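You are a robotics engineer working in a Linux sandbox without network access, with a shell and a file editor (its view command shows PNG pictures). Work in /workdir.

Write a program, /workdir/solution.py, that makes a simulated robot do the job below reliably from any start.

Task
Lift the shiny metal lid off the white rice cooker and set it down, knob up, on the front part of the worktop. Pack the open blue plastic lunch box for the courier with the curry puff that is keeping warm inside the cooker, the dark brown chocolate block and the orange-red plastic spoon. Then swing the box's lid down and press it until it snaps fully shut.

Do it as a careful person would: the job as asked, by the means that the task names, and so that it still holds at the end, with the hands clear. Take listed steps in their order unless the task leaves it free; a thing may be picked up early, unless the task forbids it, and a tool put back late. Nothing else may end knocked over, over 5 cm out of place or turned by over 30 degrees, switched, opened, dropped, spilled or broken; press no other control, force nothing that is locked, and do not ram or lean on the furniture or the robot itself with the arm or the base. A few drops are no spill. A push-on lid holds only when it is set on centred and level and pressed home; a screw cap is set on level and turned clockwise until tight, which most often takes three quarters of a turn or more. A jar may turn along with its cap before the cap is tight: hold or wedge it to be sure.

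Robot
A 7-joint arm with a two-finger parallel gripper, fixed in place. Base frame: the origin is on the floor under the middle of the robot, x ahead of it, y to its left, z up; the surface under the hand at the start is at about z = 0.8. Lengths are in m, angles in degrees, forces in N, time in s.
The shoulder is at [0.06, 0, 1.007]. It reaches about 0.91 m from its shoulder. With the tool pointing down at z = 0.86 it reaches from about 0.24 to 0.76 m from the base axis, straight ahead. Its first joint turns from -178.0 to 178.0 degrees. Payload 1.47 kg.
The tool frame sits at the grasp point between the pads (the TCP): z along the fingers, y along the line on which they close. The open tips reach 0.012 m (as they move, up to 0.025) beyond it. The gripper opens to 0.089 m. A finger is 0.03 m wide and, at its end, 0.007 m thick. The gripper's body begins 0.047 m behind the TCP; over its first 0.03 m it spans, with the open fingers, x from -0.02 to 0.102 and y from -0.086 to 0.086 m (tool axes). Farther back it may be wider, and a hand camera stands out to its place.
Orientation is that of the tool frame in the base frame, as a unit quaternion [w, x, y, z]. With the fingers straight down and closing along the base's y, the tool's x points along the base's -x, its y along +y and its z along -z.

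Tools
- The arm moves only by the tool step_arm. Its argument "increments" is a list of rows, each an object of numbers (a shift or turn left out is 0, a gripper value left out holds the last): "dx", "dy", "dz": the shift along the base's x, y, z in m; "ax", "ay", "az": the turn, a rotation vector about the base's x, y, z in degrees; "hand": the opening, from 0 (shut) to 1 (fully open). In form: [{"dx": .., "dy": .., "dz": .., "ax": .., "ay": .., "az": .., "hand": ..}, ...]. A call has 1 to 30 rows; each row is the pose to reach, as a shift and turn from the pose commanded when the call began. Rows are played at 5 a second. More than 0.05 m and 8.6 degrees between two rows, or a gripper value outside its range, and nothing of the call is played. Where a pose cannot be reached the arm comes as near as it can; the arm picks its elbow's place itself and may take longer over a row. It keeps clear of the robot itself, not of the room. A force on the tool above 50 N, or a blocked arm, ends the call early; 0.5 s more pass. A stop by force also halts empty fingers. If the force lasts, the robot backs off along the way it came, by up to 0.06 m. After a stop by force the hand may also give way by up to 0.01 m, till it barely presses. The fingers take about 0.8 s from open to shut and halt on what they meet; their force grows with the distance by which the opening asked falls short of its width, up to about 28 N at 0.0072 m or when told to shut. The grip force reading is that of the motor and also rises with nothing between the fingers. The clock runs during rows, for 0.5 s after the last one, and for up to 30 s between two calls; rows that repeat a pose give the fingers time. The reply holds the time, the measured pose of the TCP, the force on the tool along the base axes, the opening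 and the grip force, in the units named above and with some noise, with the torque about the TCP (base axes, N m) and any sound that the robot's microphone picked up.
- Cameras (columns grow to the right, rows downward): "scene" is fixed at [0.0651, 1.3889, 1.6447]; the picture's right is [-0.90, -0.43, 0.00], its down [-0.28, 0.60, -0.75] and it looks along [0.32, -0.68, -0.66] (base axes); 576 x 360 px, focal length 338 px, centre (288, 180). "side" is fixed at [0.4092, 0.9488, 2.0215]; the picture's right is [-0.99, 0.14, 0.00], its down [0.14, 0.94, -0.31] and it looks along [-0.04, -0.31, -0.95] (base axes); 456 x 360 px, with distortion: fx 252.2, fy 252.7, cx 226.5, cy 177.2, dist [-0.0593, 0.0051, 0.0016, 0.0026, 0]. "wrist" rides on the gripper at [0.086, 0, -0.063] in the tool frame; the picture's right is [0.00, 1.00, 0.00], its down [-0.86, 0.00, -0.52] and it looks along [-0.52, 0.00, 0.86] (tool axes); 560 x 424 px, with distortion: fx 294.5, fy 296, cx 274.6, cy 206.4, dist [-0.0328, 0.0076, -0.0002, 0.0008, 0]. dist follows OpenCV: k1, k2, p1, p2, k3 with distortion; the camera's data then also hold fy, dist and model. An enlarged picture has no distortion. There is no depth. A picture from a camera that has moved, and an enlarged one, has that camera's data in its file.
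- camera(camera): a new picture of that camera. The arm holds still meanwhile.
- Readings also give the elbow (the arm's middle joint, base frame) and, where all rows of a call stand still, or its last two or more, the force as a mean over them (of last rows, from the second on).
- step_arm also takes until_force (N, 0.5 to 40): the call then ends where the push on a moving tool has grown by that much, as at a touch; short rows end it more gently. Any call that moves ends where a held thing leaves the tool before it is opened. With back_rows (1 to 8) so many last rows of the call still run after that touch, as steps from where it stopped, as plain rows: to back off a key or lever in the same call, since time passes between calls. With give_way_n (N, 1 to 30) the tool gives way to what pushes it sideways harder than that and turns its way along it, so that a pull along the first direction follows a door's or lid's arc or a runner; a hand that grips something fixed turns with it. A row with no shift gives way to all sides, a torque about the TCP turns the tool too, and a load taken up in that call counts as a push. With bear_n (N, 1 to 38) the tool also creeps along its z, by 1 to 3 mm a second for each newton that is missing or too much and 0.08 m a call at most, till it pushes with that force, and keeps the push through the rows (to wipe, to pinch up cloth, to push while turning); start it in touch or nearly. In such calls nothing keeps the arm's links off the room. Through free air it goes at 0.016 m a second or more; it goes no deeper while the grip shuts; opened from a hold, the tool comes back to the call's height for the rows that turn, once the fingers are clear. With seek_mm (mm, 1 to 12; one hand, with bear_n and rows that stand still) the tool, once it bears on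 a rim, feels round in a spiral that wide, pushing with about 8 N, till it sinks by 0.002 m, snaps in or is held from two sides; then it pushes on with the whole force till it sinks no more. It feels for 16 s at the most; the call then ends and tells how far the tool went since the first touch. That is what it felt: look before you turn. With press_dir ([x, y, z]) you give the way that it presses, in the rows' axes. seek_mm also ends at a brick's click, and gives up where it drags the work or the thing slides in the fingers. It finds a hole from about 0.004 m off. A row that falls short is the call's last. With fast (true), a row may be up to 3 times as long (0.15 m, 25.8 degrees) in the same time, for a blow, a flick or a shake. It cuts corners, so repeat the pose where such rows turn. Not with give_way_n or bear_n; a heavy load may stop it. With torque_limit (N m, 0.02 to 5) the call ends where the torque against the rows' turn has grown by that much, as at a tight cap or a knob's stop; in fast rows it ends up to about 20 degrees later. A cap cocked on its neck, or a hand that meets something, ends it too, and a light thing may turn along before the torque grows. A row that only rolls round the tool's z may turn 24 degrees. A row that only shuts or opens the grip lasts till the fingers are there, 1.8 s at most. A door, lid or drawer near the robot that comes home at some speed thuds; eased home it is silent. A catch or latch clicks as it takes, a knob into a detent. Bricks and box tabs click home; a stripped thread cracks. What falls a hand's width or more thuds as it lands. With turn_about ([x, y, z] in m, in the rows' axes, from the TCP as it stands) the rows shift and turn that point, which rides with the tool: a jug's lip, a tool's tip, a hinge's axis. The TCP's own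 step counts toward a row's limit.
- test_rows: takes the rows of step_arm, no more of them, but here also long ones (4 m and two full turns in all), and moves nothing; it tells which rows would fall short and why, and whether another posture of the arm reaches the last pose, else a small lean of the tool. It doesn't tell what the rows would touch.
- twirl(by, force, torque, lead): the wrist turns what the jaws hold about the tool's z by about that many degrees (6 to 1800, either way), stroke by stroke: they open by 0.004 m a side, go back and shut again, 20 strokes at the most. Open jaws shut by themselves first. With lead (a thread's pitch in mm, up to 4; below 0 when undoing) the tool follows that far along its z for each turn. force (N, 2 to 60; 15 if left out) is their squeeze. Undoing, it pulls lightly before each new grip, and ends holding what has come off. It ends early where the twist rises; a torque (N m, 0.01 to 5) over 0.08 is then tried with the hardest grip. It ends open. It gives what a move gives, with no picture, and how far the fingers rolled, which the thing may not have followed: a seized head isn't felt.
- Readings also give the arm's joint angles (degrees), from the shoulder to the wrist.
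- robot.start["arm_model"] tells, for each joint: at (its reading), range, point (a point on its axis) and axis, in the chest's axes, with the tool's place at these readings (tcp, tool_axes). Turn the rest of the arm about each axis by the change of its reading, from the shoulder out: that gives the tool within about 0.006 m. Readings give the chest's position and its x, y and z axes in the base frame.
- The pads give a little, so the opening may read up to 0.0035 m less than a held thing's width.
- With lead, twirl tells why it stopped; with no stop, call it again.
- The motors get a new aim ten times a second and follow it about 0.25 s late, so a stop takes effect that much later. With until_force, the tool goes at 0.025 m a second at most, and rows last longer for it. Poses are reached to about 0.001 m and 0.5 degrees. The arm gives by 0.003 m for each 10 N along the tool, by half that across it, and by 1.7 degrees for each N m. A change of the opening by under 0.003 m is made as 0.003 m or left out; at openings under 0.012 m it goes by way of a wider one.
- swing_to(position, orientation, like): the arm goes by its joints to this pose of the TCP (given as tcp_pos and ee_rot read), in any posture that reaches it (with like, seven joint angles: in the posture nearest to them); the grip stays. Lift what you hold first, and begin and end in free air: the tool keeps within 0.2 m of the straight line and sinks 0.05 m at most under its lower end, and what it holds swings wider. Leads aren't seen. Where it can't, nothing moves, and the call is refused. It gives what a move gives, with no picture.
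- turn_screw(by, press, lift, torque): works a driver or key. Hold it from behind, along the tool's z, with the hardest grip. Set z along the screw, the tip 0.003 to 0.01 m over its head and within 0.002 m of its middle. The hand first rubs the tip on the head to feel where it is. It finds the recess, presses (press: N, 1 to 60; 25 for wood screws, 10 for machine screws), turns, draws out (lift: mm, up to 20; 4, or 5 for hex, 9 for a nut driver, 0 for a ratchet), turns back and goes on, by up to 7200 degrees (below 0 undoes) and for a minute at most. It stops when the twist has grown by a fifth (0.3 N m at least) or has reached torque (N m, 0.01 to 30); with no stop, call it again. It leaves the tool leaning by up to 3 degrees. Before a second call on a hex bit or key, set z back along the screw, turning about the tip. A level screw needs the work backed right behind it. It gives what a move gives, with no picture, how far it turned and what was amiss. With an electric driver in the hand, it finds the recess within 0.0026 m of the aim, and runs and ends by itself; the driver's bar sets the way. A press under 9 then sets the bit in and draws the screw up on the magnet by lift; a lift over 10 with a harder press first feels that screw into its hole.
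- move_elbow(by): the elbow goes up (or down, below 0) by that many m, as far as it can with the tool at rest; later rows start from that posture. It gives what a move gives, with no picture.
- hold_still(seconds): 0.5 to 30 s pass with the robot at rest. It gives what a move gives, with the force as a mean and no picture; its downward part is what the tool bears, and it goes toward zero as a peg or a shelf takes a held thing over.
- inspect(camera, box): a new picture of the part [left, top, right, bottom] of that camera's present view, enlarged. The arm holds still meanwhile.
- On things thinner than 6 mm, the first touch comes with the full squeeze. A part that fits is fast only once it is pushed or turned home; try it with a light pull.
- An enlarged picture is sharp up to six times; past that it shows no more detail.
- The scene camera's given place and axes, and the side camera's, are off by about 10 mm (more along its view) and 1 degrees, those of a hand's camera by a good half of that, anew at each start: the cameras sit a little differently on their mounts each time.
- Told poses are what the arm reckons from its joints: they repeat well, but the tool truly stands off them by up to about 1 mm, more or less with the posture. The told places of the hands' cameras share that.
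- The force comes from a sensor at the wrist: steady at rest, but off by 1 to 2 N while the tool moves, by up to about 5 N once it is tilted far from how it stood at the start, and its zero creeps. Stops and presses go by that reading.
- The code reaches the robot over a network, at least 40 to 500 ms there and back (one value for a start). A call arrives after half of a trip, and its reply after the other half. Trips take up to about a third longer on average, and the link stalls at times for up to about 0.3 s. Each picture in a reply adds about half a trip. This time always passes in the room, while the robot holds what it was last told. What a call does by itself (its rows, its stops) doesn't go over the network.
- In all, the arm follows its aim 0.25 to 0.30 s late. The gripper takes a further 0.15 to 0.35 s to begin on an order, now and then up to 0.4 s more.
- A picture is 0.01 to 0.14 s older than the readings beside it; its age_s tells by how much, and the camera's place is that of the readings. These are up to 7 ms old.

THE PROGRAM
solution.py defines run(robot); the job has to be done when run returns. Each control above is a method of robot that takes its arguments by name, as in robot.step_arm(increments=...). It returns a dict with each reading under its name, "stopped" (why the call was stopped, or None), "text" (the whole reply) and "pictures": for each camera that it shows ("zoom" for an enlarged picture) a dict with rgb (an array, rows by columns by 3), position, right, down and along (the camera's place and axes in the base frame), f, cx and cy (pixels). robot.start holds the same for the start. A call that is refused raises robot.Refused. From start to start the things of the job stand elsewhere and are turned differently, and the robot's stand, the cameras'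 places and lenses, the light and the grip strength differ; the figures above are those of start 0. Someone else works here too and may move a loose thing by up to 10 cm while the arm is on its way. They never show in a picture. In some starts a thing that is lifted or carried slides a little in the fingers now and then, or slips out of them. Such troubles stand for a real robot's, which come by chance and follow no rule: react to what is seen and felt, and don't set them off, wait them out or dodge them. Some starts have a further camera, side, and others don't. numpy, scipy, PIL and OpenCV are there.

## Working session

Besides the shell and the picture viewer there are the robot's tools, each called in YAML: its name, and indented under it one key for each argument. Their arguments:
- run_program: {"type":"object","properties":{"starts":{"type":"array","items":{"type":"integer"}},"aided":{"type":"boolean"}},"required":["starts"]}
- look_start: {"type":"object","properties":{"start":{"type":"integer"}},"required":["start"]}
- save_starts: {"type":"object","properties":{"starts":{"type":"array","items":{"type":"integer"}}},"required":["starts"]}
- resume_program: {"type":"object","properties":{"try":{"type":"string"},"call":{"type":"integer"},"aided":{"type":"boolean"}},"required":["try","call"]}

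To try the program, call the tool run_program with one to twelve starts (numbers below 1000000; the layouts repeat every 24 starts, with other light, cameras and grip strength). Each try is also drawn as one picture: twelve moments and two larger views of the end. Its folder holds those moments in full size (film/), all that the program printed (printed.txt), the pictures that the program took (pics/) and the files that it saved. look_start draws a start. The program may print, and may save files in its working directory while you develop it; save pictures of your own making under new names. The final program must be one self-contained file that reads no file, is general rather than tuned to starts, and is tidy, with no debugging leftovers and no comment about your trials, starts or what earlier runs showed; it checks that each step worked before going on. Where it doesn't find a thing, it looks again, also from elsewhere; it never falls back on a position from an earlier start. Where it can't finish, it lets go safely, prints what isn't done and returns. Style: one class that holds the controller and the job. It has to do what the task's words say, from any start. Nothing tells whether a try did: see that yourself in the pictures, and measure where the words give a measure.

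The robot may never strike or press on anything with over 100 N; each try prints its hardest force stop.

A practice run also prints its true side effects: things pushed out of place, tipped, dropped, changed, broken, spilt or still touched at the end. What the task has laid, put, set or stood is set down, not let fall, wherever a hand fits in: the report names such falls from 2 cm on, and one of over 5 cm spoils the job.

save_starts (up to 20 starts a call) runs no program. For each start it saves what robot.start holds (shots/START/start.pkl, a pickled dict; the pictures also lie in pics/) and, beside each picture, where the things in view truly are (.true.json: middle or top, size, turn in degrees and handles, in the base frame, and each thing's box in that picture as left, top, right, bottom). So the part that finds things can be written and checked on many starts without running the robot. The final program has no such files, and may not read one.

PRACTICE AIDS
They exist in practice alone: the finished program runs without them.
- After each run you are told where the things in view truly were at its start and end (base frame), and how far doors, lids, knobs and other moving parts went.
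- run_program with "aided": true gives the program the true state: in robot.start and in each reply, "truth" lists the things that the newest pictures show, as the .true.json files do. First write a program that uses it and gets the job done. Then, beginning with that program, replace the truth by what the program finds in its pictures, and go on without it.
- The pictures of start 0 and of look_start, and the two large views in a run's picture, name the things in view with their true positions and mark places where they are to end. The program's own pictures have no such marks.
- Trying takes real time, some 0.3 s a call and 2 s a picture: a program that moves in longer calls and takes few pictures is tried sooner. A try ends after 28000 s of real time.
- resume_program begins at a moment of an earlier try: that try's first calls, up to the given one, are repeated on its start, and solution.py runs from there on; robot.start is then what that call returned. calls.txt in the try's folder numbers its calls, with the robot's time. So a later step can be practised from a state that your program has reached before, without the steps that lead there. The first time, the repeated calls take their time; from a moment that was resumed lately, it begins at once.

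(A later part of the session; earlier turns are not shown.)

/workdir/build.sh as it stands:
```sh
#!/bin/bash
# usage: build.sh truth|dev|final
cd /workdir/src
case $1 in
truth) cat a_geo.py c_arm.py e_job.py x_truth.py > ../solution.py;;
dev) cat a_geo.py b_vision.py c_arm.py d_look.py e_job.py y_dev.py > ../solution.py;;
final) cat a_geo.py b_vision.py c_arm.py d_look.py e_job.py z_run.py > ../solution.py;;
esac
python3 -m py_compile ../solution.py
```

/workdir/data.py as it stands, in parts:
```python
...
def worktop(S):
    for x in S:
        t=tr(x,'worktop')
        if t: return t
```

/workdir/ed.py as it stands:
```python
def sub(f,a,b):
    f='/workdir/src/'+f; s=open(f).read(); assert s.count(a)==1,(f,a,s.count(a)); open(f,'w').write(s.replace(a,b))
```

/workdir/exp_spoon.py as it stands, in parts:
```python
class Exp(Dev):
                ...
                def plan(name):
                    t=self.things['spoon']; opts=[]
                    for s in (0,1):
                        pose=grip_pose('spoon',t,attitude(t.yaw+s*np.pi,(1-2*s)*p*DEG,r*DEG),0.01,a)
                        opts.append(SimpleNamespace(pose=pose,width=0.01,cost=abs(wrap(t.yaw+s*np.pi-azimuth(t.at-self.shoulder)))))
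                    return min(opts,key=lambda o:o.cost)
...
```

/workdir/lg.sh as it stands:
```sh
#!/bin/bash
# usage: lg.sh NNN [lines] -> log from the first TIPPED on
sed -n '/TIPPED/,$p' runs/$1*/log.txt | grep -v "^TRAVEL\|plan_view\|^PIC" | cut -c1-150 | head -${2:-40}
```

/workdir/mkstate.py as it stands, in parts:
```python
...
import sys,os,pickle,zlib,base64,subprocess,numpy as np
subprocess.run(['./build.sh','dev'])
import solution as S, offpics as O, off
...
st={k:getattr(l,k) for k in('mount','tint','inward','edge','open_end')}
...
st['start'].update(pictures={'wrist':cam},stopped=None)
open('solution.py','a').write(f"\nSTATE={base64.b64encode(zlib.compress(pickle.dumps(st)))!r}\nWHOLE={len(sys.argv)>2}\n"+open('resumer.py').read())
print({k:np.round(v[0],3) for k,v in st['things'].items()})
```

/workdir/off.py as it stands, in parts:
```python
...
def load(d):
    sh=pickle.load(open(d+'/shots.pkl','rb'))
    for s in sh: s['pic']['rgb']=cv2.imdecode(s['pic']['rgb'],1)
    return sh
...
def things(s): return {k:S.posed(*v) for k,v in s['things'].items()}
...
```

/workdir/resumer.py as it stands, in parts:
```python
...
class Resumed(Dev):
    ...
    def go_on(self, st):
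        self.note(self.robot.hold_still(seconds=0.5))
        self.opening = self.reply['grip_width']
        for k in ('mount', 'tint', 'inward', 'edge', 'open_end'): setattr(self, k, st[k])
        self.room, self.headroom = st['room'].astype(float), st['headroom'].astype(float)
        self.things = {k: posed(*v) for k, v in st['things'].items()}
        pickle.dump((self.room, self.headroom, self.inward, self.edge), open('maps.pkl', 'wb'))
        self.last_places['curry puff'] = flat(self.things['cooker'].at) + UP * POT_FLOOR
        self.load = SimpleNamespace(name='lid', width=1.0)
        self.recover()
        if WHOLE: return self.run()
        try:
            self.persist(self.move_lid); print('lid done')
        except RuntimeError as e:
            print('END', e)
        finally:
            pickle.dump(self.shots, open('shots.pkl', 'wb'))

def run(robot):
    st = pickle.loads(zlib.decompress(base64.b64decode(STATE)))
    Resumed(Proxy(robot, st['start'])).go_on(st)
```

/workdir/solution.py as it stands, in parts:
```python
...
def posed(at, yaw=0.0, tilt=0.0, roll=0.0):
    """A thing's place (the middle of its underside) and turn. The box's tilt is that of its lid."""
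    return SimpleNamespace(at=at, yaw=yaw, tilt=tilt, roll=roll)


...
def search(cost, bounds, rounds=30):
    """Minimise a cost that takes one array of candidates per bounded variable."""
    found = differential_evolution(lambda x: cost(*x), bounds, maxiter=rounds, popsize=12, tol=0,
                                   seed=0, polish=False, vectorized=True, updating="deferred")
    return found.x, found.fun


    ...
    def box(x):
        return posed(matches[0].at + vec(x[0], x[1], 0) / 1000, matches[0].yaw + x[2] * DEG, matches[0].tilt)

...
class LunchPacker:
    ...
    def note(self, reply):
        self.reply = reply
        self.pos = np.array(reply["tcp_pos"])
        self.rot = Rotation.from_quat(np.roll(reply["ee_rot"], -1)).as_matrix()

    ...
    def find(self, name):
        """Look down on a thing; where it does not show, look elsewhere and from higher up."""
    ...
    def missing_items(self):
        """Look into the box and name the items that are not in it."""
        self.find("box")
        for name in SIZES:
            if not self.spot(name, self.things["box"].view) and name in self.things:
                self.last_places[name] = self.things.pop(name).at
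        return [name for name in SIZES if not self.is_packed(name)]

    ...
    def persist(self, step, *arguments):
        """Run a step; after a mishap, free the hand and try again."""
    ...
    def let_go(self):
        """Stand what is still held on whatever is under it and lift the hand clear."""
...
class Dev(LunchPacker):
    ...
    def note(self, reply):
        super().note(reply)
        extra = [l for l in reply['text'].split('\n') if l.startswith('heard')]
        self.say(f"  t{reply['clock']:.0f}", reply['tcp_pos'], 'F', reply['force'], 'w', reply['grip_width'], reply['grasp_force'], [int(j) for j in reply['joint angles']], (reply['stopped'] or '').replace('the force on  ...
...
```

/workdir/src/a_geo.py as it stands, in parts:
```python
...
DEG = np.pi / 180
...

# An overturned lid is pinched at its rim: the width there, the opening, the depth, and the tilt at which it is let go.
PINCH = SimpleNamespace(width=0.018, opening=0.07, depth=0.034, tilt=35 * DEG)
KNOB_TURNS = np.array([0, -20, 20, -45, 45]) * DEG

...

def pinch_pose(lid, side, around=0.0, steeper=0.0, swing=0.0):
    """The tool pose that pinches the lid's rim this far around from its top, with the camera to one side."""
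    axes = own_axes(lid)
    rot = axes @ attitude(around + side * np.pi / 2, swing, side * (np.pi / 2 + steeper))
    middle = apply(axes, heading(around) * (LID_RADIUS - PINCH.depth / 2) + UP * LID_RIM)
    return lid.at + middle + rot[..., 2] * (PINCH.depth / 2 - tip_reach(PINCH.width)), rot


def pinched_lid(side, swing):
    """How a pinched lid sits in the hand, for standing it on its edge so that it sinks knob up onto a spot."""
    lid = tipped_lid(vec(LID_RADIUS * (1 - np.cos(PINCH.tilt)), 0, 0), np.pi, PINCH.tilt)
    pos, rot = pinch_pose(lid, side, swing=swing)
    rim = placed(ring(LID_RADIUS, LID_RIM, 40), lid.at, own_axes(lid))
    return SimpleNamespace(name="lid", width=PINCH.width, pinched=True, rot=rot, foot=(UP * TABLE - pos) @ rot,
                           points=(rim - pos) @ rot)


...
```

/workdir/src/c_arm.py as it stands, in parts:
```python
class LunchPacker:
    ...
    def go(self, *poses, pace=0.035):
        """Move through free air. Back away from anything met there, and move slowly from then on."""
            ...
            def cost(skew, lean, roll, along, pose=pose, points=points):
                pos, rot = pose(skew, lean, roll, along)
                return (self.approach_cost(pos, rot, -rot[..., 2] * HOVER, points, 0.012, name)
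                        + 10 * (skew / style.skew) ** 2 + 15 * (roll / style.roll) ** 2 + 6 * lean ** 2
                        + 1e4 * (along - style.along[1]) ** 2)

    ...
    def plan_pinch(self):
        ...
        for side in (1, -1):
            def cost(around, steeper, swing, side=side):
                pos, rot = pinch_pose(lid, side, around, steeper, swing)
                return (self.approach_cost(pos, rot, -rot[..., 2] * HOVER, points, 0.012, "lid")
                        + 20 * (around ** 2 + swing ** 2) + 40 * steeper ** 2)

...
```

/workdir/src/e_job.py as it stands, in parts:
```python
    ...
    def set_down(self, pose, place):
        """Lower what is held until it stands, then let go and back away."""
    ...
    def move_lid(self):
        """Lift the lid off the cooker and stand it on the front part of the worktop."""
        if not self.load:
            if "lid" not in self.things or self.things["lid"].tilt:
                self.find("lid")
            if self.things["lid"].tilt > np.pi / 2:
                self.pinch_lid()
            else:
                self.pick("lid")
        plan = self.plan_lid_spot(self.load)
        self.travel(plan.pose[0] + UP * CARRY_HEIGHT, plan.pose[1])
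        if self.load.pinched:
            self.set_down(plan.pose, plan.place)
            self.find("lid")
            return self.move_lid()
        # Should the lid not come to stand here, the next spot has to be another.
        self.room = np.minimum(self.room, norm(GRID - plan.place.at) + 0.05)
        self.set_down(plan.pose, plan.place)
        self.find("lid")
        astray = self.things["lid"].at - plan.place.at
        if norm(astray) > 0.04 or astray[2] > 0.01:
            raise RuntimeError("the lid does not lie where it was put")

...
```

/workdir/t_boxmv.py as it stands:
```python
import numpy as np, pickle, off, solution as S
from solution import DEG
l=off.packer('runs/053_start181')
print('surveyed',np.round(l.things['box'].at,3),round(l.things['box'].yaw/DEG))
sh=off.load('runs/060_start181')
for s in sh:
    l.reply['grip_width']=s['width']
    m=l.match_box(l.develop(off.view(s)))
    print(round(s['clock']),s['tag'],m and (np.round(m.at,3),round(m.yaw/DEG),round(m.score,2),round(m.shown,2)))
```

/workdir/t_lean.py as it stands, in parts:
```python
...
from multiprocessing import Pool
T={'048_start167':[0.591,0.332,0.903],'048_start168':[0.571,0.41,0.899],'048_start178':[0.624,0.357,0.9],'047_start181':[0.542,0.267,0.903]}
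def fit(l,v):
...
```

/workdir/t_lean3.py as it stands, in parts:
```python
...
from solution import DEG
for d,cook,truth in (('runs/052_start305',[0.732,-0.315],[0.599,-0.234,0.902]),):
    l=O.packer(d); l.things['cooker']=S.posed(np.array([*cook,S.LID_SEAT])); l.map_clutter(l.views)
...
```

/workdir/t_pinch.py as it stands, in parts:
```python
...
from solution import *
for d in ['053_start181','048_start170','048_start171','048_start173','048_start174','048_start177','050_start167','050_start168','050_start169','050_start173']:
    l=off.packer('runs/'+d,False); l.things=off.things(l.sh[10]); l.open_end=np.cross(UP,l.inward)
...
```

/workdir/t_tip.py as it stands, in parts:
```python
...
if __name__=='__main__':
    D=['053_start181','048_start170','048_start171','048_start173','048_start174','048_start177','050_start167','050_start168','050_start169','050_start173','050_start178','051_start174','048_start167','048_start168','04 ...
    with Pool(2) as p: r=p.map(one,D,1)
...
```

```bash
cd /workdir && python3 mkstate.py runs/052_start306 && cat >> solution.py <<'E'

def go_on(self, st):
    self.note(self.robot.hold_still(seconds=0.5))
    self.opening = self.reply['grip_width']
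    for k in ('mount', 'tint', 'inward', 'edge', 'open_end'): setattr(self, k, st[k])
    self.room, self.headroom = st['room'].astype(float), st['headroom'].astype(float)
    self.things = {k: posed(*v) for k, v in st['things'].items()}
    pickle.dump((self.room, self.headroom, self.inward, self.edge), open('maps.pkl', 'wb'))
    self.things['lid'] = posed(np.array([0.456, 0.444, 0.8]))
    spoon = self.things.pop('spoon'); self.last_places['spoon'] = spoon.at; del self.things['chocolate']
    print(self.missing_items())
    try:
        self.persist(self.pack, 'spoon'); print(self.missing_items()); self.persist(self.close_box); self.let_go()
    finally:
        pickle.dump(self.shots, open('shots.pkl', 'wb'))
Resumed.go_on = go_on
E
python3 -m py_compile solution.py; sed -n '1,6p' runs/052_start306/calls.txt;  sed -n '100,125p' runs/052_start306/calls.txt | wc -l; ls runs/052_start306/pics | head -50 | tr '\n' ' '
```

```text
{'box': array([0.287, 0.33 , 0.8  ]), 'cooker': array([0.69 , 0.246, 0.954]), 'chocolate': array([0.407, 0.658, 0.8  ]), 'spoon': array([0.282, 0.652, 0.8  ])}
1 1.4 s step_arm
2 2.9 s step_arm
3 6.5 s swing_to
4 6.6 s camera
5 8.3 s swing_to
6 8.4 s camera
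26
000_scene.json 000_scene.png 000_side.json 000_side.png 000_wrist.json 000_wrist.png 005_wrist.json 005_wrist.png 007_wrist.json 007_wrist.png 009_wrist.json 009_wrist.png 012_wrist.json 012_wrist.png 014_wrist.json 014_wrist.png 019_wrist.json 019_wrist.png 024_wrist.json 024_wrist.png 031_wrist.json 031_wrist.png 033_wrist.json 033_wrist.png 051_wrist.json 051_wrist.png 054_wrist.json 054_wrist.png 058_wrist.json 058_wrist.png 061_wrist.json 061_wrist.png 074_wrist.json 074_wrist.png 084_wrist.json 084_wrist.png 086_wrist.json 086_wrist.png 095_wrist.json 095_wrist.png 106_wrist.json 106_wrist.png 108_wrist.json 108_wrist.png 119_wrist.json 119_wrist.png 125_wrist.json 125_wrist.png 128_wrist.json 128_wrist.png 
```

resume_program:
  try: "052_start306"
  call: 89

```text
start 306: the program ran to its end; ended at 325 s after 52 calls; force stops 0; side effects: none; picture: runs/061_start306/film.png
truly, at the start (base frame, m): rice cooker lid middle [0.69, 0.245, 0.982], turned -135.0 degrees; worktop top [0.4, 0.58, 0.8], turned 180.0 degrees; lunch box top [0.288, 0.332, 0.804], turned 102.0 degrees; chocolate block middle [0.409, 0.658, 0.81], turned 62.0 degrees; soup spoon middle [0.283, 0.653, 0.803], turned -42.0 degrees; lunch box lid middle [0.179, 0.309, 0.91], turned to 105.0 degrees (shut 0.0, open 105.0); mixer whisk middle [0.547, 0.0, 1.078], turned to -0.0 degrees (shut 0.0, open 360.0); water temperature dial middle [0.355, -0.24, 1.165], turned to 0.0 degrees (shut 0.0, open 240.0); dispenser tap middle [0.402, -0.24, 1.231], turned to 0.0 degrees (shut 0.0, open 60.0); mixer head middle [0.729, 0.0, 1.142], turned to 52.0 degrees (shut 0.0, open 52.0)
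truly, at the end (base frame, m): rice cooker lid middle [0.456, 0.444, 0.828], turned -88.0 degrees; worktop top [0.4, 0.58, 0.8], turned 180.0 degrees; lunch box top [0.288, 0.332, 0.804], turned 102.0 degrees; chocolate block middle [0.319, 0.285, 0.814], turned 102.0 degrees; soup spoon middle [0.263, 0.32, 0.807], turned 100.0 degrees; lunch box lid middle [0.291, 0.333, 0.867], turned to -0.0 degrees (shut 0.0, open 105.0); lunch box middle [0.288, 0.332, 0.821], turned 102.0 degrees; cook lever middle [0.598, 0.337, 0.871], turned to -0.0 degrees (shut 0.0, open 16.0); rice cooker pot middle [0.69, 0.245, 0.899], turned -135.0 degrees; mixer whisk middle [0.547, 0.0, 1.078], turned to -0.0 degrees (shut 0.0, open 360.0); rice cooker middle [0.687, 0.248, 0.875], turned -135.0 degrees; canister lid middle [0.735, 0.44, 1.045], turned 180.0 degrees; green canister middle [0.735, 0.44, 0.92], turned 180.0 degrees; mango middle [0.629, 0.584, 0.837], turned 165.0 degrees; mango middle [0.621, 0.626, 0.888], turned -160.0 degrees
truly, parts that move: lunch box lid turns from 0 (shut) to 105 (open) degrees: 105 at the start, -0 to 105 on the way, -0 at the end; mixer whisk turns from 0 (shut) to 360 (open) degrees: -0 at the start, -0 to -0 on the way, -0 at the end; water temperature dial turns from 0 (shut) to 240 (open) degrees: 0 at the start, 0 to 0 on the way, 0 at the end; dispenser tap turns from 0 (shut) to 60 (open) degrees: 0 at the start, 0 to 0 on the way, 0 at the end; mixer head turns from 0 (shut) to 52 (open) degrees: 52 at the start, 52 to 52 on the way, 52 at the end; cook lever turns from 0 (shut) to 16 (open) degrees: -0 at the start, -0 to -0 on the way, -0 at the end; rice cooker socket switch turns from -7 (shut) to 7 (open) degrees: -7 at the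 start, -7 to -7 on the way, -7 at the end; pot cupboard right door turns from 0 (shut) to 92 (open) degrees: 0 at the start, 0 to 0 on the way, 0 at the end
['spoon']
[]
```

```bash
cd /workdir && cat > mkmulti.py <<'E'
# usage: mkmulti.py [whole] -> solution.py = dev build that continues any of the saved lost-lid tries (chosen by the clock)
import sys,os,re,subprocess,pickle
CASES={'053_start181':30,'048_start170':33,'048_start171':30,'048_start173':33,'048_start174':31,'048_start177':33,'050_start167':29,'050_start168':33,'050_start169':30,'050_start173':32,
 '052_start305':33,'047_start181':30,'048_start167':28,'048_start168':33,'048_start178':32}
cache=pickle.load(open('states.pkl','rb')) if os.path.exists('states.pkl') else {}
for d,c in CASES.items():
    if d not in cache:
        r=subprocess.run(['python3','mkstate.py','runs/'+d],capture_output=True,text=True)
        if r.returncode: print(d,'failed',r.stderr[-200:]); continue
        t=float(open(f'runs/{d}/calls.txt').read().split('\n')[c-1].split()[1])
        cache[d]=(t,re.search(r"\nSTATE=(.*)\n",open('solution.py').read()).group(1))
        pickle.dump(cache,open('states.pkl','wb'))
subprocess.run(['./build.sh','dev'])
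print({d:v[0] for d,v in cache.items()})
s="\nSTATES=["+",".join(f"({t},{d!r},{b})" for d,(t,b) in cache.items())+f"]\nWHOLE={len(sys.argv)>1}\n"+open('resumer.py').read()
s=s.replace("    st = pickle.loads(","    _, name, STATE = min(STATES, key=lambda s: abs(s[0] - robot.start['clock'])); print(name)\n    st = pickle.loads(")
s=s.replace("SimpleNamespace(name='lid', width=1.0)","SimpleNamespace(name='lid', width=1.0, pinched=False)")
open('solution.py','a').write(s)
E
time python3 mkmulti.py && python3 -m py_compile solution.py && ls -la solution.py
```

```text
{'053_start181': 68.8, '048_start170': 76.1, '048_start171': 70.7, '048_start173': 65.6, '048_start174': 65.1, '048_start177': 72.6, '050_start167': 57.0, '050_start168': 63.5, '050_start169': 60.1, '050_start173': 64.2, '052_start305': 71.0, '047_start181': 68.9, '048_start167': 56.2, '048_start168': 63.5, '048_start178': 67.1}
-rw-r--r-- 1 agent agent 2267216 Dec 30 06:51 solution.py
real	0m52.436s
user	0m53.348s
sys	0m2.803s
```

resume_program:
  try: "048_start170"
  call: 33

```text
start 170: the program ran to its end; ended at 402 s after 120 calls; force stops 0; side effects: none; picture: runs/062_start170/film.png
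truly, at the start (base frame, m): rice cooker lid middle [0.69, 0.295, 0.982], turned -135.0 degrees; worktop top [0.4, 0.63, 0.8], turned 180.0 degrees; lunch box top [0.328, 0.328, 0.804], turned -96.0 degrees; chocolate block middle [0.496, 0.509, 0.81], turned 113.0 degrees; soup spoon middle [0.314, 0.553, 0.803], turned 43.0 degrees; lunch box lid middle [0.439, 0.315, 0.91], turned to 105.0 degrees (shut 0.0, open 105.0); lunch box middle [0.328, 0.328, 0.821], turned -96.0 degrees
truly, at the end (base frame, m): rice cooker lid middle [0.377, 0.826, 0.828], turned 112.0 degrees; worktop top [0.4, 0.63, 0.8], turned 180.0 degrees; lunch box top [0.328, 0.328, 0.804], turned -97.0 degrees; chocolate block middle [0.496, 0.509, 0.81], turned 113.0 degrees; soup spoon middle [0.314, 0.553, 0.803], turned 43.0 degrees; lunch box lid middle [0.439, 0.316, 0.91], turned to 105.0 degrees (shut 0.0, open 105.0); mango middle [0.587, 0.729, 0.842], turned -92.0 degrees; mango middle [0.621, 0.676, 0.888], turned -160.0 degrees; blue basin middle [0.625, 0.705, 0.849], turned 180.0 degrees; mango middle [0.629, 0.634, 0.837], turned 165.0 degrees; mango middle [0.661, 0.738, 0.842], turned -83.0 degrees; lunch box middle [0.328, 0.328, 0.822], turned -97.0 degrees
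truly, parts that move: lunch box lid turns from 0 (shut) to 105 (open) degrees: 105 at the start, 105 to 105 on the way, 105 at the end; mixer whisk turns from 0 (shut) to 360 (open) degrees: -0 at the start, -0 to -0 on the way, -0 at the end; water temperature dial turns from 0 (shut) to 240 (open) degrees: 0 at the start, 0 to 0 on the way, 0 at the end; dispenser tap turns from 0 (shut) to 60 (open) degrees: 0 at the start, 0 to 0 on the way, 0 at the end; mixer head turns from 0 (shut) to 52 (open) degrees: 52 at the start, 52 to 52 on the way, 52 at the end; cook lever turns from 0 (shut) to 16 (open) degrees: -0 at the start, -0 to -0 on the way, -0 at the end
048_start170
move_lid: found no footing for the lid
move_lid: could not line up on the lid
move_lid: could not line up on the lid
move_lid: could not line up on the lid
move_lid: could not line up on the lid
move_lid: could not line up on the lid
move_lid: could not line up on the lid
move_lid: could not line up on the lid
END could not line up on the lid
```

resume_program:
  try: "048_start171"
  call: 30

```text
start 171: the program ran to its end; ended at 168 s after 34 calls; force stops 0; side effects: none; picture: runs/063_start171/film.png
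truly, at the start (base frame, m): rice cooker lid middle [0.661, -0.315, 0.982], turned 180.0 degrees; worktop top [0.693, 0.127, 0.8], turned 135.0 degrees; lunch box top [0.305, -0.206, 0.804], turned -74.0 degrees; chocolate block middle [0.655, 0.228, 0.81], turned -141.0 degrees; soup spoon middle [0.453, -0.083, 0.803], turned 172.0 degrees; lunch box lid middle [0.412, -0.175, 0.91], turned to 105.0 degrees (shut 0.0, open 105.0); mixer whisk middle [0.387, -0.387, 1.078], turned to -0.0 degrees (shut 0.0, open 360.0); mixer head middle [0.516, -0.516, 1.142], turned to 52.0 degrees (shut 0.0, open 52.0); lunch box middle [0.305, -0.206, 0.821], turned -74.0 degrees; rice cooker pot middle [0.661, -0.315, 0.899], turned 180.0 degrees; stand mixer middle [0.46, -0.46, 0.924], turned -135.0 degrees; cook lever middle [0.661, -0.185, 0.871], turned to -0.0 degrees (shut 0.0, open 16.0); rice cooker middle [0.661, -0.31, 0.875], turned 180.0 degrees; baking soda jar middle [0.694, -0.486, 1.085], turned -170.0 degrees; rice cooker cord middle [0.576, -0.394, 0.812]; almond drop bottle middle [0.694, -0.486, 1.16], turned -170.0 degrees
truly, at the end (base frame, m): rice cooker lid middle [0.586, 0.031, 0.828], turned -91.0 degrees; worktop top [0.693, 0.127, 0.8], turned 135.0 degrees; lunch box top [0.305, -0.206, 0.804], turned -74.0 degrees; chocolate block middle [0.655, 0.228, 0.81], turned -141.0 degrees; soup spoon middle [0.453, -0.083, 0.803], turned 172.0 degrees; lunch box lid middle [0.412, -0.175, 0.91], turned to 105.0 degrees (shut 0.0, open 105.0); cook lever middle [0.661, -0.185, 0.871], turned to -0.0 degrees (shut 0.0, open 16.0); canister lid middle [0.831, -0.209, 1.045], turned 135.0 degrees; mango middle [0.882, 0.004, 0.888], turned 155.0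 degrees; lunch box middle [0.305, -0.206, 0.821], turned -74.0 degrees; mango middle [0.858, -0.032, 0.837], turned 120.0 degrees; rice cooker pot middle [0.661, -0.315, 0.899], turned 180.0 degrees; rice cooker middle [0.661, -0.31, 0.875], turned 180.0 degrees; green canister middle [0.831, -0.209, 0.92], turned 135.0 degrees; mango middle [0.895, 0.065, 0.842], turned -137.0 degrees; blue basin middle [0.905, 0.021, 0.849], turned 135.0 degrees
truly, parts that move: lunch box lid turns from 0 (shut) to 105 (open) degrees: 105 at the start, 105 to 105 on the way, 105 at the end; mixer whisk turns from 0 (shut) to 360 (open) degrees: -0 at the start, -0 to -0 on the way, -0 at the end; mixer head turns from 0 (shut) to 52 (open) degrees: 52 at the start, 52 to 52 on the way, 52 at the end; cook lever turns from 0 (shut) to 16 (open) degrees: -0 at the start, -0 to -0 on the way, -0 at the end
048_start171
lid done
```

resume_program:
  try: "048_start173"
  call: 33

```text
start 173: the program ran to its end; ended at 191 s after 50 calls; force stops 0; side effects: none; picture: runs/064_start173/film.png
truly, at the start (base frame, m): rice cooker lid middle [0.74, 0.245, 0.982], turned -135.0 degrees; worktop top [0.45, 0.58, 0.8], turned 180.0 degrees; lunch box top [0.367, 0.22, 0.804], turned -134.0 degrees; chocolate block middle [0.359, 0.402, 0.81], turned 62.0 degrees; soup spoon middle [0.361, 0.548, 0.803], turned -179.0 degrees; lunch box lid middle [0.447, 0.142, 0.91], turned to 105.0 degrees (shut 0.0, open 105.0)
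truly, at the end (base frame, m): rice cooker lid middle [0.399, 0.719, 0.828], turned 160.0 degrees; worktop top [0.45, 0.58, 0.8], turned 180.0 degrees; lunch box top [0.336, 0.208, 0.804], turned -146.0 degrees; chocolate block middle [0.359, 0.402, 0.81], turned 62.0 degrees; soup spoon middle [0.361, 0.548, 0.803], turned -179.0 degrees; lunch box lid middle [0.399, 0.115, 0.91], turned to 105.0 degrees (shut 0.0, open 105.0); mango middle [0.637, 0.679, 0.842], turned -92.0 degrees; mango middle [0.671, 0.626, 0.888], turned -160.0 degrees; blue basin middle [0.675, 0.655, 0.849], turned 180.0 degrees; mango middle [0.679, 0.584, 0.837], turned 165.0 degrees; mango middle [0.711, 0.688, 0.842], turned -83.0 degrees
truly, parts that move: lunch box lid turns from 0 (shut) to 105 (open) degrees: 105 at the start, 105 to 105 on the way, 105 at the end; mixer whisk turns from 0 (shut) to 360 (open) degrees: -0 at the start, -0 to -0 on the way, -0 at the end; water temperature dial turns from 0 (shut) to 240 (open) degrees: 0 at the start, 0 to 0 on the way, 0 at the end; dispenser tap turns from 0 (shut) to 60 (open) degrees: 0 at the start, 0 to 0 on the way, 0 at the end; mixer head turns from 0 (shut) to 52 (open) degrees: 52 at the start, 52 to 52 on the way, 52 at the end; cook lever turns from 0 (shut) to 16 (open) degrees: -0 at the start, -0 to -0 on the way, -0 at the end; pot cupboard left door turns from 0 (shut) to 92 (open) degrees: 0 at the start, 0 to 0 on the way, 0 at the end
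048_start173
lid done
```

```bash
cd /workdir && ./lg.sh 062 60; echo ======; ./lg.sh 064 60
```

```text
TIPPED (array([0.346, 0.08 , 0.858]), 209, 151, np.float64(0.84)) 10.7s
PLAN plan_pinch cost 21.2 [0.413 0.124 0.898] r 0.37 yaw,lean [104. -20.  19.] 2.6s
  t133 [0.4002, 0.3083, 1.0661] F [0.4, 0.0, 0.0] w 0.0888 0.1 [48, -2, -1, 103, -9, 81, -46] 
  t137 [0.4337, 0.1695, 0.9958] F [0.4, 0.0, 0.1] w 0.0888 0.2 [39, 6, -6, 104, -13, 92, -88] 
  t139 [0.4336, 0.1696, 0.9959] F [0.6, 0.0, 0.0] w 0.0699 0.0 [39, 6, -6, 104, -13, 92, -88] 
  t145 [0.4134, 0.1235, 0.898] F [0.5, 0.0, 0.2] w 0.0699 0.0 [36, 4, -7, 123, -16, 75, -87] 
  t148 [0.4118, 0.1235, 0.9037] F [-1.8, -0.7, 8.0] w 0.0281 27.9 [36, 6, -7, 120, -15, 80, -88] 
  t151 [0.4236, 0.1483, 1.0243] F [0.4, -0.2, -1.7] w 0.0173 28.3 [37, 3, -5, 103, -14, 98, -90] 
PLAN plan_lid_spot cost 9.1 [0.354 0.762 0.911] r 0.82 yaw,lean [ 83. -16. -54.] 0.5s
  t157 [0.3588, 0.3419, 1.1889] F [0.5, 0.0, -1.5] w 0.0168 28.8 [50, -17, 6, 106, -18, 73, -80] 
  t162 [0.2665, 0.5352, 0.9667] F [0.2, -0.2, -1.3] w 0.0168 28.0 [49, 2, 18, 127, -110, 15, 19] 
  t165 [0.3542, 0.7615, 0.9685] F [0.3, -0.2, -1.5] w 0.0168 28.0 [54, 48, 23, 70, -81, 24, -23] 
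  t166 [0.354, 0.7624, 0.9678] F [0.4, -0.2, -1.3] w 0.0168 27.9 [54, 48, 23, 70, -81, 24, -23] 
  t169 [0.3539, 0.7619, 0.9454] F [0.2, -0.3, -1.4] w 0.0168 27.8 [55, 49, 20, 70, -84, 23, -19] stopped in row 7: touch
  t170 [0.3547, 0.7621, 0.9378] F [0.3, -0.1, -1.5] w 0.0168 27.9 [56, 50, 20, 70, -85, 22, -18] stopped in row 4: touch
  t172 [0.3539, 0.762, 0.9682] F [0.2, -0.2, -1.6] w 0.0168 28.0 [55, 48, 22, 70, -80, 25, -23] 
RECOVER RuntimeError: found no footing for the lid
  t174 [0.3539, 0.762, 0.9682] F [0.4, -0.3, -1.7] w 0.0168 27.9 [55, 48, 22, 70, -80, 25, -23] 
PLAN plan_lid_spot cost 9.1 [0.354 0.762 0.911] r 0.82 yaw,lean [ 83. -16. -54.] 0.5s
  t177 [0.354, 0.7619, 0.9677] F [0.2, -0.4, -1.4] w 0.0168 28.3 [54, 48, 22, 70, -80, 24, -24] 
  t178 [0.3543, 0.7615, 0.9678] F [0.3, -0.3, -1.5] w 0.0168 28.2 [55, 48, 22, 70, -81, 24, -23] 
  t181 [0.3547, 0.7617, 0.9353] F [0.4, -0.4, -1.6] w 0.0168 27.5 [56, 50, 19, 70, -85, 22, -18] stopped in row 9: touch
  t182 [0.3547, 0.7615, 0.9302] F [0.6, -0.4, -1.3] w 0.0163 27.6 [56, 50, 18, 70, -86, 22, -16] stopped in row 3: touch
  t185 [0.3543, 0.7616, 0.9316] F [0.3, -0.8, -0.5] w 0.0361 0.4 [56, 50, 19, 70, -85, 22, -17] 
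  t188 [0.3243, 0.7227, 1.0449] F [0.6, -0.2, 0.0] w 0.0361 0.0 [52, 32, 24, 83, -73, 25, -26] 
  t190 [0.3242, 0.7227, 1.0445] F [0.6, -0.2, 0.0] w 0.0883 0.1 [52, 32, 24, 83, -73, 25, -26] 
  t194 [0.3253, 0.72, 1.0442] F [0.5, -0.4, 0.0] w 0.0883 0.2 [50, 36, 30, 74, -45, 38, -5] 
  t196 [0.3252, 0.7202, 1.0445] F [0.6, -0.6, 0.0] w 0.0883 0.1 [70, 32, 1, 76, -20, 31, -17] 
  t199 [0.3276, 0.7178, 1.0285] F [0.7, -0.5, -0.2] w 0.0883 0.0 [70, 39, 0, 61, -5, 49, 13] 
SEEN lid [0.378 0.828 0.8  ] 0 0 score 0.79 shown 1.00 MOVED d 18 0.6s
PLAN plan_lid_spot cost 55.9 [0.279 0.702 0.856] r 0.74 yaw,lean [  0.  -0. -20.] 0.5s
PLAN plan_lid_spot cost 8.3 [0.348 0.734 0.857] r 0.79 yaw,lean [ -0.  -0. -34.] 0.5s
PLAN plan_lid_spot cost 168.8 [0.279 0.13  0.854] r 0.25 yaw,lean [-0. -0. -6.] 0.5s
PLAN plan_knob_grasp cost 2828.3 [0.376 0.822 0.857] r 0.88 yaw,lean [  0.  -0. -34.] 1.4s
  t205 [0.339, 0.7247, 1.0246] F [0.6, -0.3, -0.2] w 0.0883 0.1 [65, 41, 5, 61, -4, 46, -2] 
SEEN lid [0.378 0.828 0.8  ] 0 0 score 0.83 shown 1.00  d 0 0.5s
PLAN plan_lid_spot cost 55.9 [0.279 0.702 0.856] r 0.74 yaw,lean [  0.  -0. -20.] 0.4s
PLAN plan_lid_spot cost 8.3 [0.348 0.734 0.857] r 0.79 yaw,lean [ -0.  -0. -34.] 0.4s
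PLAN plan_lid_spot cost 168.8 [0.279 0.13  0.854] r 0.25 yaw,lean [-0. -0. -6.] 0.4s
PLAN plan_knob_grasp cost 2828.3 [0.376 0.822 0.857] r 0.88 yaw,lean [  0.  -0. -34.] 1.3s
  t210 [0.339, 0.7247, 1.0246] F [0.6, -0.3, 0.0] w 0.0883 0.1 [65, 41, 5, 61, -4, 46, -2] 
SEEN lid [0.378 0.828 0.8  ] 0 0 score 0.83 shown 1.00  d 0 0.5s
PLAN plan_lid_spot cost 55.9 [0.279 0.702 0.856] r 0.74 yaw,lean [  0.  -0. -20.] 0.4s
PLAN plan_lid_spot cost 8.3 [0.348 0.734 0.857] r 0.79 yaw,lean [ -0.  -0. -34.] 0.4s
PLAN plan_lid_spot cost 168.8 [0.279 0.13  0.854] r 0.25 yaw,lean [-0. -0. -6.] 0.4s
PLAN plan_knob_grasp cost 2828.3 [0.376 0.822 0.857] r 0.88 yaw,lean [  0.  -0. -34.] 1.3s
  t215 [0.339, 0.7247, 1.0246] F [0.6, -0.3, -0.2] w 0.0883 0.0 [65, 41, 5, 61, -4, 46, -2] 
SEEN lid [0.377 0.828 0.8  ] 0 0 score 0.81 shown 1.00  d 1 0.5s
PLAN plan_lid_spot cost 55.9 [0.279 0.702 0.856] r 0.74 yaw,lean [ -0.  -0. -20.] 0.4s
PLAN plan_lid_spot cost 8.3 [0.348 0.734 0.857] r 0.79 yaw,lean [  0.  -0. -34.] 0.4s
PLAN plan_lid_spot cost 168.8 [0.279 0.13  0.854] r 0.25 yaw,lean [ 0. -0. -6.] 0.4s
PLAN plan_knob_grasp cost 2787.7 [0.375 0.822 0.857] r 0.88 yaw,lean [ -0.   0. -34.] 1.3s
  t220 [0.3379, 0.7247, 1.0254] F [0.4, -0.3, -0.2] w 0.0883 0.1 [65, 41, 5, 60, -3, 47, -2] 
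SEEN lid [0.377 0.828 0.8  ] 0 0 score 0.83 shown 1.00  d 0 0.6s
PLAN plan_lid_spot cost 55.9 [0.279 0.702 0.856] r 0.74 yaw,lean [ -0.  -0. -20.] 0.4s
PLAN plan_lid_spot cost 8.3 [0.348 0.734 0.857] r 0.79 yaw,lean [  0.  -0. -34.] 0.4s
PLAN plan_lid_spot cost 168.8 [0.279 0.13  0.854] r 0.25 yaw,lean [ 0. -0. -6.] 0.4s
PLAN plan_knob_grasp cost 2787.7 [0.375 0.822 0.857] r 0.88 yaw,lean [ -0.   0. -34.] 1.4s
  t226 [0.3375, 0.7246, 1.0249] F [0.5, -0.4, 0.2] w 0.0883 0.1 [65, 41, 5, 61, -4, 46, -2] 
SEEN lid [0.378 0.828 0.8  ] 0 0 score 0.83 shown 1.00  d 1 0.5s
======
TIPPED (array([0.571, 0.262, 0.858]), 351, 150, np.float64(0.89)) 9.0s
PLAN plan_pinch cost 1.0 [0.491 0.282 0.898] r 0.51 yaw,lean [ 44. -39. -34.] 2.6s
  t108 [0.4075, 0.306, 0.9665] F [0.0, 0.5, 0.9] w 0.0885 0.0 [43, -7, 16, 136, -62, 55, 22] 
  t109 [0.4076, 0.3059, 0.9665] F [0.0, 0.5, 0.9] w 0.0885 0.1 [59, -6, 1, 136, -64, 57, 23] 
  t111 [0.4076, 0.306, 0.9665] F [0.1, 0.5, 0.9] w 0.0705 0.1 [59, -6, 1, 136, -64, 57, 23] 
  t116 [0.4882, 0.2822, 0.9011] F [0.0, 0.7, 0.8] w 0.0705 0.0 [51, 5, -4, 132, -77, 45, 30] 
  t117 [0.4906, 0.282, 0.8979] F [-0.1, 0.8, 1.1] w 0.0705 0.0 [51, 6, -4, 132, -78, 44, 30] 
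  t119 [0.4905, 0.2812, 0.8974] F [-0.5, -0.6, 1.0] w 0.0192 22.8 [51, 6, -4, 132, -78, 44, 30] 
  t123 [0.4453, 0.2948, 1.0049] F [-0.1, 0.5, -0.9] w 0.0192 22.2 [54, -8, 0, 132, -62, 55, 14] 
PLAN plan_lid_spot cost 18.3 [0.421 0.642 0.911] r 0.74 yaw,lean [-36.  45. -32.] 0.4s
  t128 [0.4603, 0.4694, 1.0467] F [0.0, 0.4, -0.9] w 0.0192 22.9 [52, 5, -4, 109, 7, 33, -6] 
  t132 [0.4214, 0.6416, 0.9679] F [0.1, 0.4, -1.0] w 0.0189 23.2 [44, 40, 7, 75, 58, 54, -7] 
  t133 [0.4213, 0.6417, 0.9674] F [-0.1, 0.4, -0.9] w 0.0189 22.9 [44, 40, 7, 75, 58, 54, -7] 
  t136 [0.4209, 0.6422, 0.9247] F [-0.1, 0.4, -0.7] w 0.0189 23.1 [43, 43, 9, 76, 60, 51, -12] stopped in row 11: touch
  t137 [0.4212, 0.642, 0.9242] F [0.1, 0.3, 0.2] w 0.0183 23.1 [43, 43, 9, 76, 60, 51, -12] stopped in row 3: touch
  t139 [0.4213, 0.6419, 0.9226] F [-0.1, 0.3, -0.4] w 0.0381 0.7 [43, 44, 9, 76, 60, 51, -12] 
  t141 [0.4421, 0.5972, 1.0372] F [0.0, 0.5, 0.3] w 0.0375 0.0 [38, 33, 7, 76, 55, 61, -3] 
  t144 [0.4421, 0.5972, 1.0371] F [0.0, 0.6, 0.3] w 0.0888 0.0 [38, 33, 7, 76, 55, 61, -3] 
  t148 [0.3247, 0.4241, 1.0381] F [0.0, 0.2, 0.1] w 0.0888 0.1 [31, -6, 8, 125, 59, 61, -18] 
  t151 [0.2907, 0.4702, 1.0364] F [-0.1, 0.2, 0.3] w 0.0888 0.1 [33, -5, 29, 117, 4, 49, -1] 
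  t152 [0.29, 0.47, 1.0374] F [0.1, 0.2, 0.4] w 0.0888 0.2 [57, -5, 6, 117, 0, 49, 1] 
  t155 [0.3723, 0.6378, 1.043] F [-0.1, 0.3, 0.2] w 0.0888 0.1 [62, 34, 2, 63, -2, 63, 3] 
SEEN lid [0.388 0.701 0.8  ] 0 0 score 1.09 shown 1.00 MOVED d 16 0.5s
PLAN plan_lid_spot cost 17.7 [0.508 0.448 0.856] r 0.63 yaw,lean [  0.   0. -20.] 0.4s
PLAN plan_lid_spot cost 6.9 [0.397 0.715 0.857] r 0.79 yaw,lean [  0.   0. -34.] 0.4s
PLAN plan_lid_spot cost 17.7 [0.51  0.45  0.854] r 0.64 yaw,lean [ 0. -0. -6.] 0.4s
PLAN plan_knob_grasp cost 10.5 [0.385 0.696 0.857] r 0.77 yaw,lean [ -0.   0. -34.] 1.3s
  t160 [0.3589, 0.6395, 0.9487] F [-0.3, 0.4, 0.6] w 0.0888 0.1 [61, 27, 3, 97, -3, 21, 2] 
  t162 [0.3597, 0.6401, 0.9484] F [-0.4, 0.5, 0.5] w 0.0708 0.1 [61, 27, 3, 97, -3, 21, 2] 
SEEN lid [0.388 0.701 0.8  ] 0 0 score 1.07 shown 1.00  d 0 0.6s
  t166 [0.3719, 0.6671, 0.9036] F [-0.2, 0.5, 0.5] w 0.0708 0.0 [62, 36, 2, 91, -4, 18, 3] 
SEEN lid [0.388 0.701 0.8  ] 0 0 score 0.97 shown 1.00  d 0 0.6s
  t170 [0.3844, 0.6956, 0.8563] F [0.1, 0.4, 0.5] w 0.0708 0.0 [62, 46, 2, 81, -4, 17, 3] 
  t172 [0.3853, 0.6955, 0.8562] F [-0.1, 1.1, 0.6] w 0.0357 23.2 [62, 46, 3, 81, -4, 17, 3] 
  t174 [0.385, 0.6955, 0.8868] F [-0.2, 0.5, -1.2] w 0.0357 23.0 [62, 44, 3, 80, -4, 21, 3] 
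PLAN plan_lid_spot cost 6.9 [0.397 0.714 0.856] r 0.79 yaw,lean [  0.   0. -34.] 0.4s
  t176 [0.3977, 0.7146, 0.913] F [-0.1, 0.2, -0.9] w 0.0357 23.0 [62, 47, 4, 71, -4, 27, 2] 
  t178 [0.3977, 0.7146, 0.9129] F [-0.1, 0.2, -0.8] w 0.0357 22.8 [62, 47, 4, 71, -4, 27, 2] 
  t181 [0.3972, 0.7147, 0.8561] F [0.0, 0.2, 0.7] w 0.0357 23.3 [62, 51, 3, 72, -4, 21, 2] stopped in row 14: touch
  t183 [0.3967, 0.7142, 0.8561] F [0.2, 0.4, 0.9] w 0.0555 0.0 [61, 51, 4, 73, -4, 21, 2] 
  t185 [0.3921, 0.7037, 0.953] F [-0.2, 0.4, 0.5] w 0.0555 0.1 [61, 41, 5, 73, -4, 30, 1] 
  t187 [0.3921, 0.7038, 0.9531] F [0.0, 0.5, 0.6] w 0.0885 0.0 [61, 41, 5, 73, -4, 30, 1] 
  t190 [0.3724, 0.6557, 1.0404] F [-0.1, 0.1, 0.6] w 0.0885 0.1 [60, 36, 6, 60, -3, 61, 0] 
SEEN lid [0.398 0.72  0.8  ] 0 0 score 1.12 shown 1.00  d 2 0.5s
```

View /workdir/runs/062_start170/film.png

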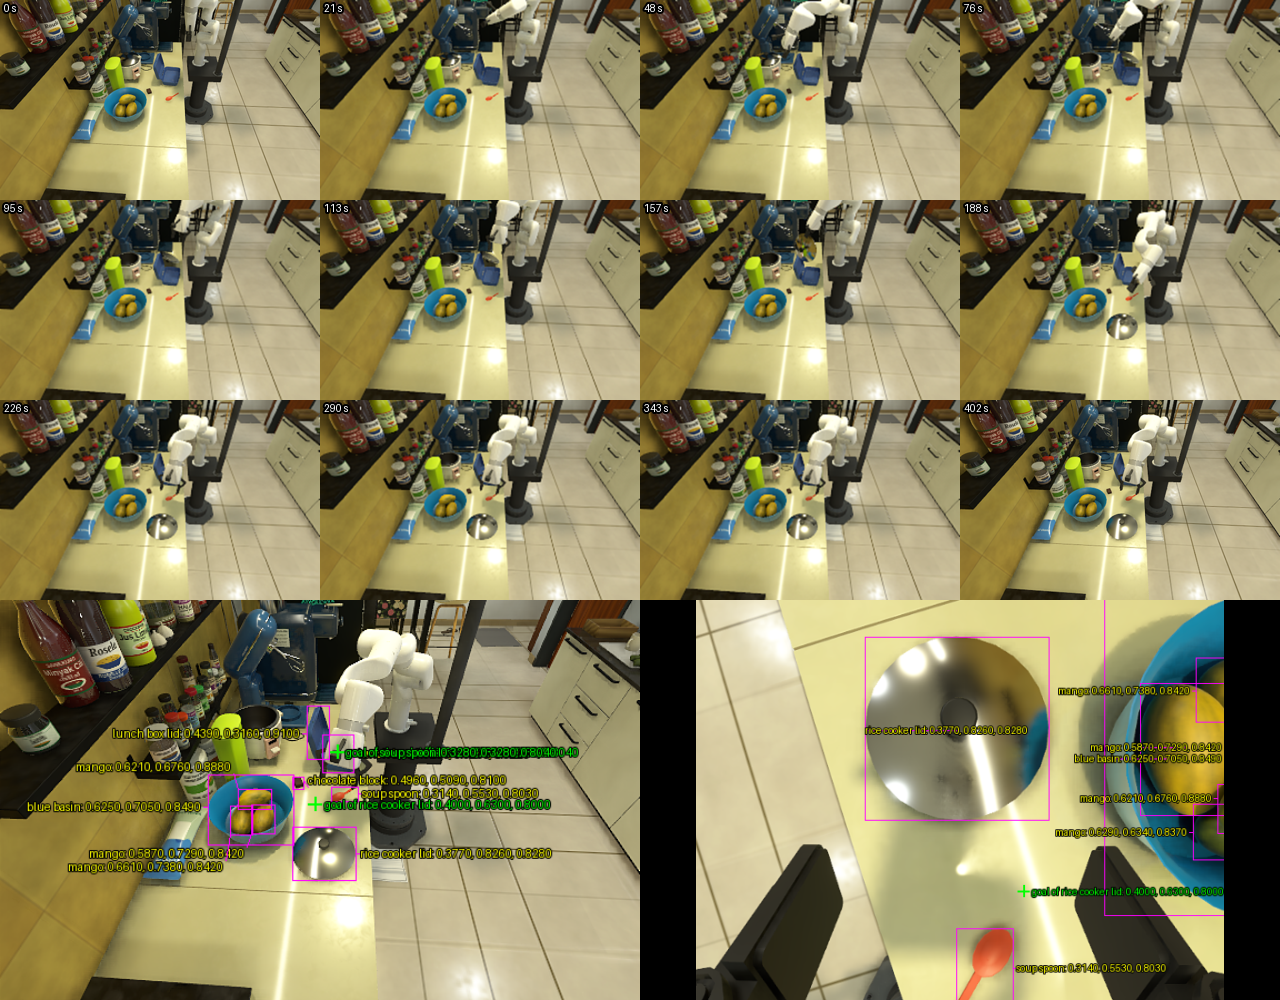

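```bash
cd /workdir && cp solution.py /tmp/probe.py && ./build.sh dev && sed -i "s#runs/053_start181#runs/048_start173#; s#runs/060_start181#runs/064_start173#" t_boxmv.py && python3 t_boxmv.py; ./lg.sh 063 24
```

```text
surveyed [0.366 0.221 0.8  ] 226
0 start None
73 survey (array([0.339, 0.214, 0.8  ]), 220, np.float64(0.95), np.float32(0.71))
76 spot lid (array([0.337, 0.212, 0.8  ]), 219, np.float64(0.92), np.float32(0.97))
81 spot lid (array([0.339, 0.216, 0.8  ]), 220, np.float64(0.97), np.float32(1.0))
85 spot lid (array([0.34 , 0.216, 0.8  ]), 220, np.float64(0.95), np.float32(0.77))
90 spot lid (array([0.339, 0.219, 0.8  ]), 221, np.float64(0.96), np.float32(0.65))
155 spot lid None
162 spot lid None
166 spot lid None
190 spot lid None
TIPPED (array([ 0.639, -0.181,  0.89 ]), -73, 67, np.float64(0.92)) 11.5s
PLAN plan_lid_spot cost 6.9 [0.588 0.03  0.856] r 0.53 yaw,lean [-0.  0. 22.] 0.5s
PLAN plan_lid_spot cost 9.5 [0.589 0.035 0.857] r 0.53 yaw,lean [ 49. -26.  22.] 0.4s
PLAN plan_lid_spot cost 10.5 [0.555 0.052 0.856] r 0.50 yaw,lean [ 49. -34.  29.] 0.4s
PLAN plan_knob_grasp cost 6.9 [ 0.624 -0.132  0.915] r 0.58 yaw,lean [-60. -39. -23.] 1.4s
  t126 [0.6047, 0.0309, 0.9931] F [-0.1, 0.3, 0.3] w 0.0887 0.1 [7, 3, 3, 115, -33, 50, 64] 
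  t129 [0.6009, -0.058, 0.9935] F [0.3, 0.6, 0.3] w 0.0887 0.0 [9, 8, 0, 111, -51, 63, 107] 
  t131 [0.6009, -0.058, 0.9935] F [0.4, 0.5, 0.1] w 0.0707 0.1 [9, 8, 0, 111, -51, 63, 107] 
  t136 [0.6224, -0.1271, 0.9203] F [0.0, 0.0, 0.1] w 0.0707 0.1 [4, 16, -4, 112, -56, 51, 110] 
  t138 [0.6247, -0.1317, 0.9151] F [-0.3, 0.3, 0.3] w 0.0707 0.0 [3, 17, -5, 112, -57, 50, 110] 
  t140 [0.6246, -0.1315, 0.9153] F [-0.3, 0.4, 0.3] w 0.0355 27.6 [4, 17, -5, 112, -57, 50, 111] 
  t142 [0.6136, -0.0961, 0.9457] F [0.2, 0.1, -1.3] w 0.0355 27.7 [6, 13, -3, 113, -54, 56, 110] 
PLAN plan_lid_spot cost 6.9 [0.588 0.031 0.857] r 0.53 yaw,lean [-0. -0. 22.] 0.5s
  t147 [0.6027, -0.0234, 0.968] F [-0.4, 0.0, -1.5] w 0.0355 27.4 [0, 18, 4, 94, -18, 74, 40] 
  t150 [0.5885, 0.0309, 0.9142] F [-0.1, -0.1, -1.2] w 0.0355 27.7 [-5, 33, 12, 79, -5, 90, 4] 
  t151 [0.5881, 0.0306, 0.9142] F [-0.1, 0.0, -1.5] w 0.0355 27.8 [-5, 33, 12, 78, -5, 90, 3] 
  t155 [0.5886, 0.0308, 0.8567] F [0.1, -0.5, -1.5] w 0.0355 27.8 [-5, 35, 11, 84, -6, 82, 4] stopped in row 14: touch
  t157 [0.5887, 0.0309, 0.8568] F [0.1, -0.3, 0.3] w 0.0553 0.0 [-5, 36, 11, 84, -6, 82, 4] 
  t159 [0.5961, 0.0307, 0.9558] F [-0.2, -0.1, 0.0] w 0.0553 0.0 [-4, 33, 11, 70, -5, 97, 3] 
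  t162 [0.596, 0.0307, 0.9555] F [-0.1, 0.0, -0.1] w 0.0887 0.1 [-4, 33, 11, 70, -5, 97, 3] 
  t166 [0.5244, 0.0277, 1.043] F [0.0, 0.1, -0.1] w 0.0887 0.1 [-8, -17, 10, 127, 3, 50, -2] 
  t167 [0.5248, 0.0275, 1.0427] F [0.2, -0.2, 0.1] w 0.0887 0.1 [1, -16, 1, 127, 0, 50, 0] 
SEEN lid [0.585 0.031 0.8  ] 0 0 score 1.04 shown 1.00  d 1 0.6s
```

```bash
cd /workdir && python3 - <<'E'
from ed import sub
sub('e_job.py','''                self.find("lid")
            if self.things["lid"].tilt > np.pi / 2:''','''                self.find("lid")
            if self.things["lid"].tilt:
                self.find("box")
            if self.things["lid"].tilt > np.pi / 2:''')
sub('e_job.py','''        if self.load.pinched:
            self.set_down(plan.pose, plan.place)
            self.find("lid")
            return self.move_lid()
''','')
sub('e_job.py','''"""Lift the lid off the cooker and stand it on the front part of the worktop."""''','''"""Stand the cooker's lid on the front part of the worktop. If it has fallen, it may have shoved the box."""''')
sub('a_geo.py','''# An overturned lid is pinched at its rim: the width there, the opening, the depth, and the tilt at which it is let go.
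PINCH = SimpleNamespace(width=0.018, opening=0.07, depth=0.034, tilt=35 * DEG)
KNOB_TURNS''','''# An overturned lid is pinched at its rim: the width there, the opening and depth of the grip,
# the slant of the fingers toward the dome, and the lid's tilt when it is let go.
PINCH = SimpleNamespace(width=0.018, opening=0.07, depth=0.034, slant=12 * DEG, tilt=35 * DEG)

# The turns of the hand about the lid's knob that are considered.
KNOB_TURNS''')
sub('a_geo.py','''def pinch_pose(lid, side, around=0.0, steeper=0.0, swing=0.0):''','''def pinch_pose(lid, side, around, slant, swing):''')
sub('a_geo.py','side * (np.pi / 2 + steeper))','side * (np.pi / 2 + slant))')
sub('a_geo.py','pinch_pose(lid, side, swing=swing)','pinch_pose(lid, side, 0.0, PINCH.slant, swing)')
sub('c_arm.py','''            def cost(around, steeper, swing, side=side):
                pos, rot = pinch_pose(lid, side, around, steeper, swing)''','''            def cost(around, slant, swing, side=side):
                pos, rot = pinch_pose(lid, side, around, slant, swing)''')
sub('c_arm.py','40 * steeper ** 2','40 * slant ** 2')
E
./build.sh dev && python3 - <<'E'
import solution as S, numpy as np
for side in (1,-1):
    l=S.pinched_lid(side,0.0); print(np.round(l.rot[:,2],2), np.degrees(np.arcsin(-l.rot[2,2])), np.round(-l.rot@l.foot,3))
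E
python3 mkmulti.py
```

```text
[ 0.92 -0.   -0.39] 23.0 [-0.053  0.     0.109]
[ 0.92  0.   -0.39] 23.0 [-0.053  0.     0.109]
{'053_start181': 68.8, '048_start170': 76.1, '048_start171': 70.7, '048_start173': 65.6, '048_start174': 65.1, '048_start177': 72.6, '050_start167': 57.0, '050_start168': 63.5, '050_start169': 60.1, '050_start173': 64.2, '052_start305': 71.0, '047_start181': 68.9, '048_start167': 56.2, '048_start168': 63.5, '048_start178': 67.1}
```

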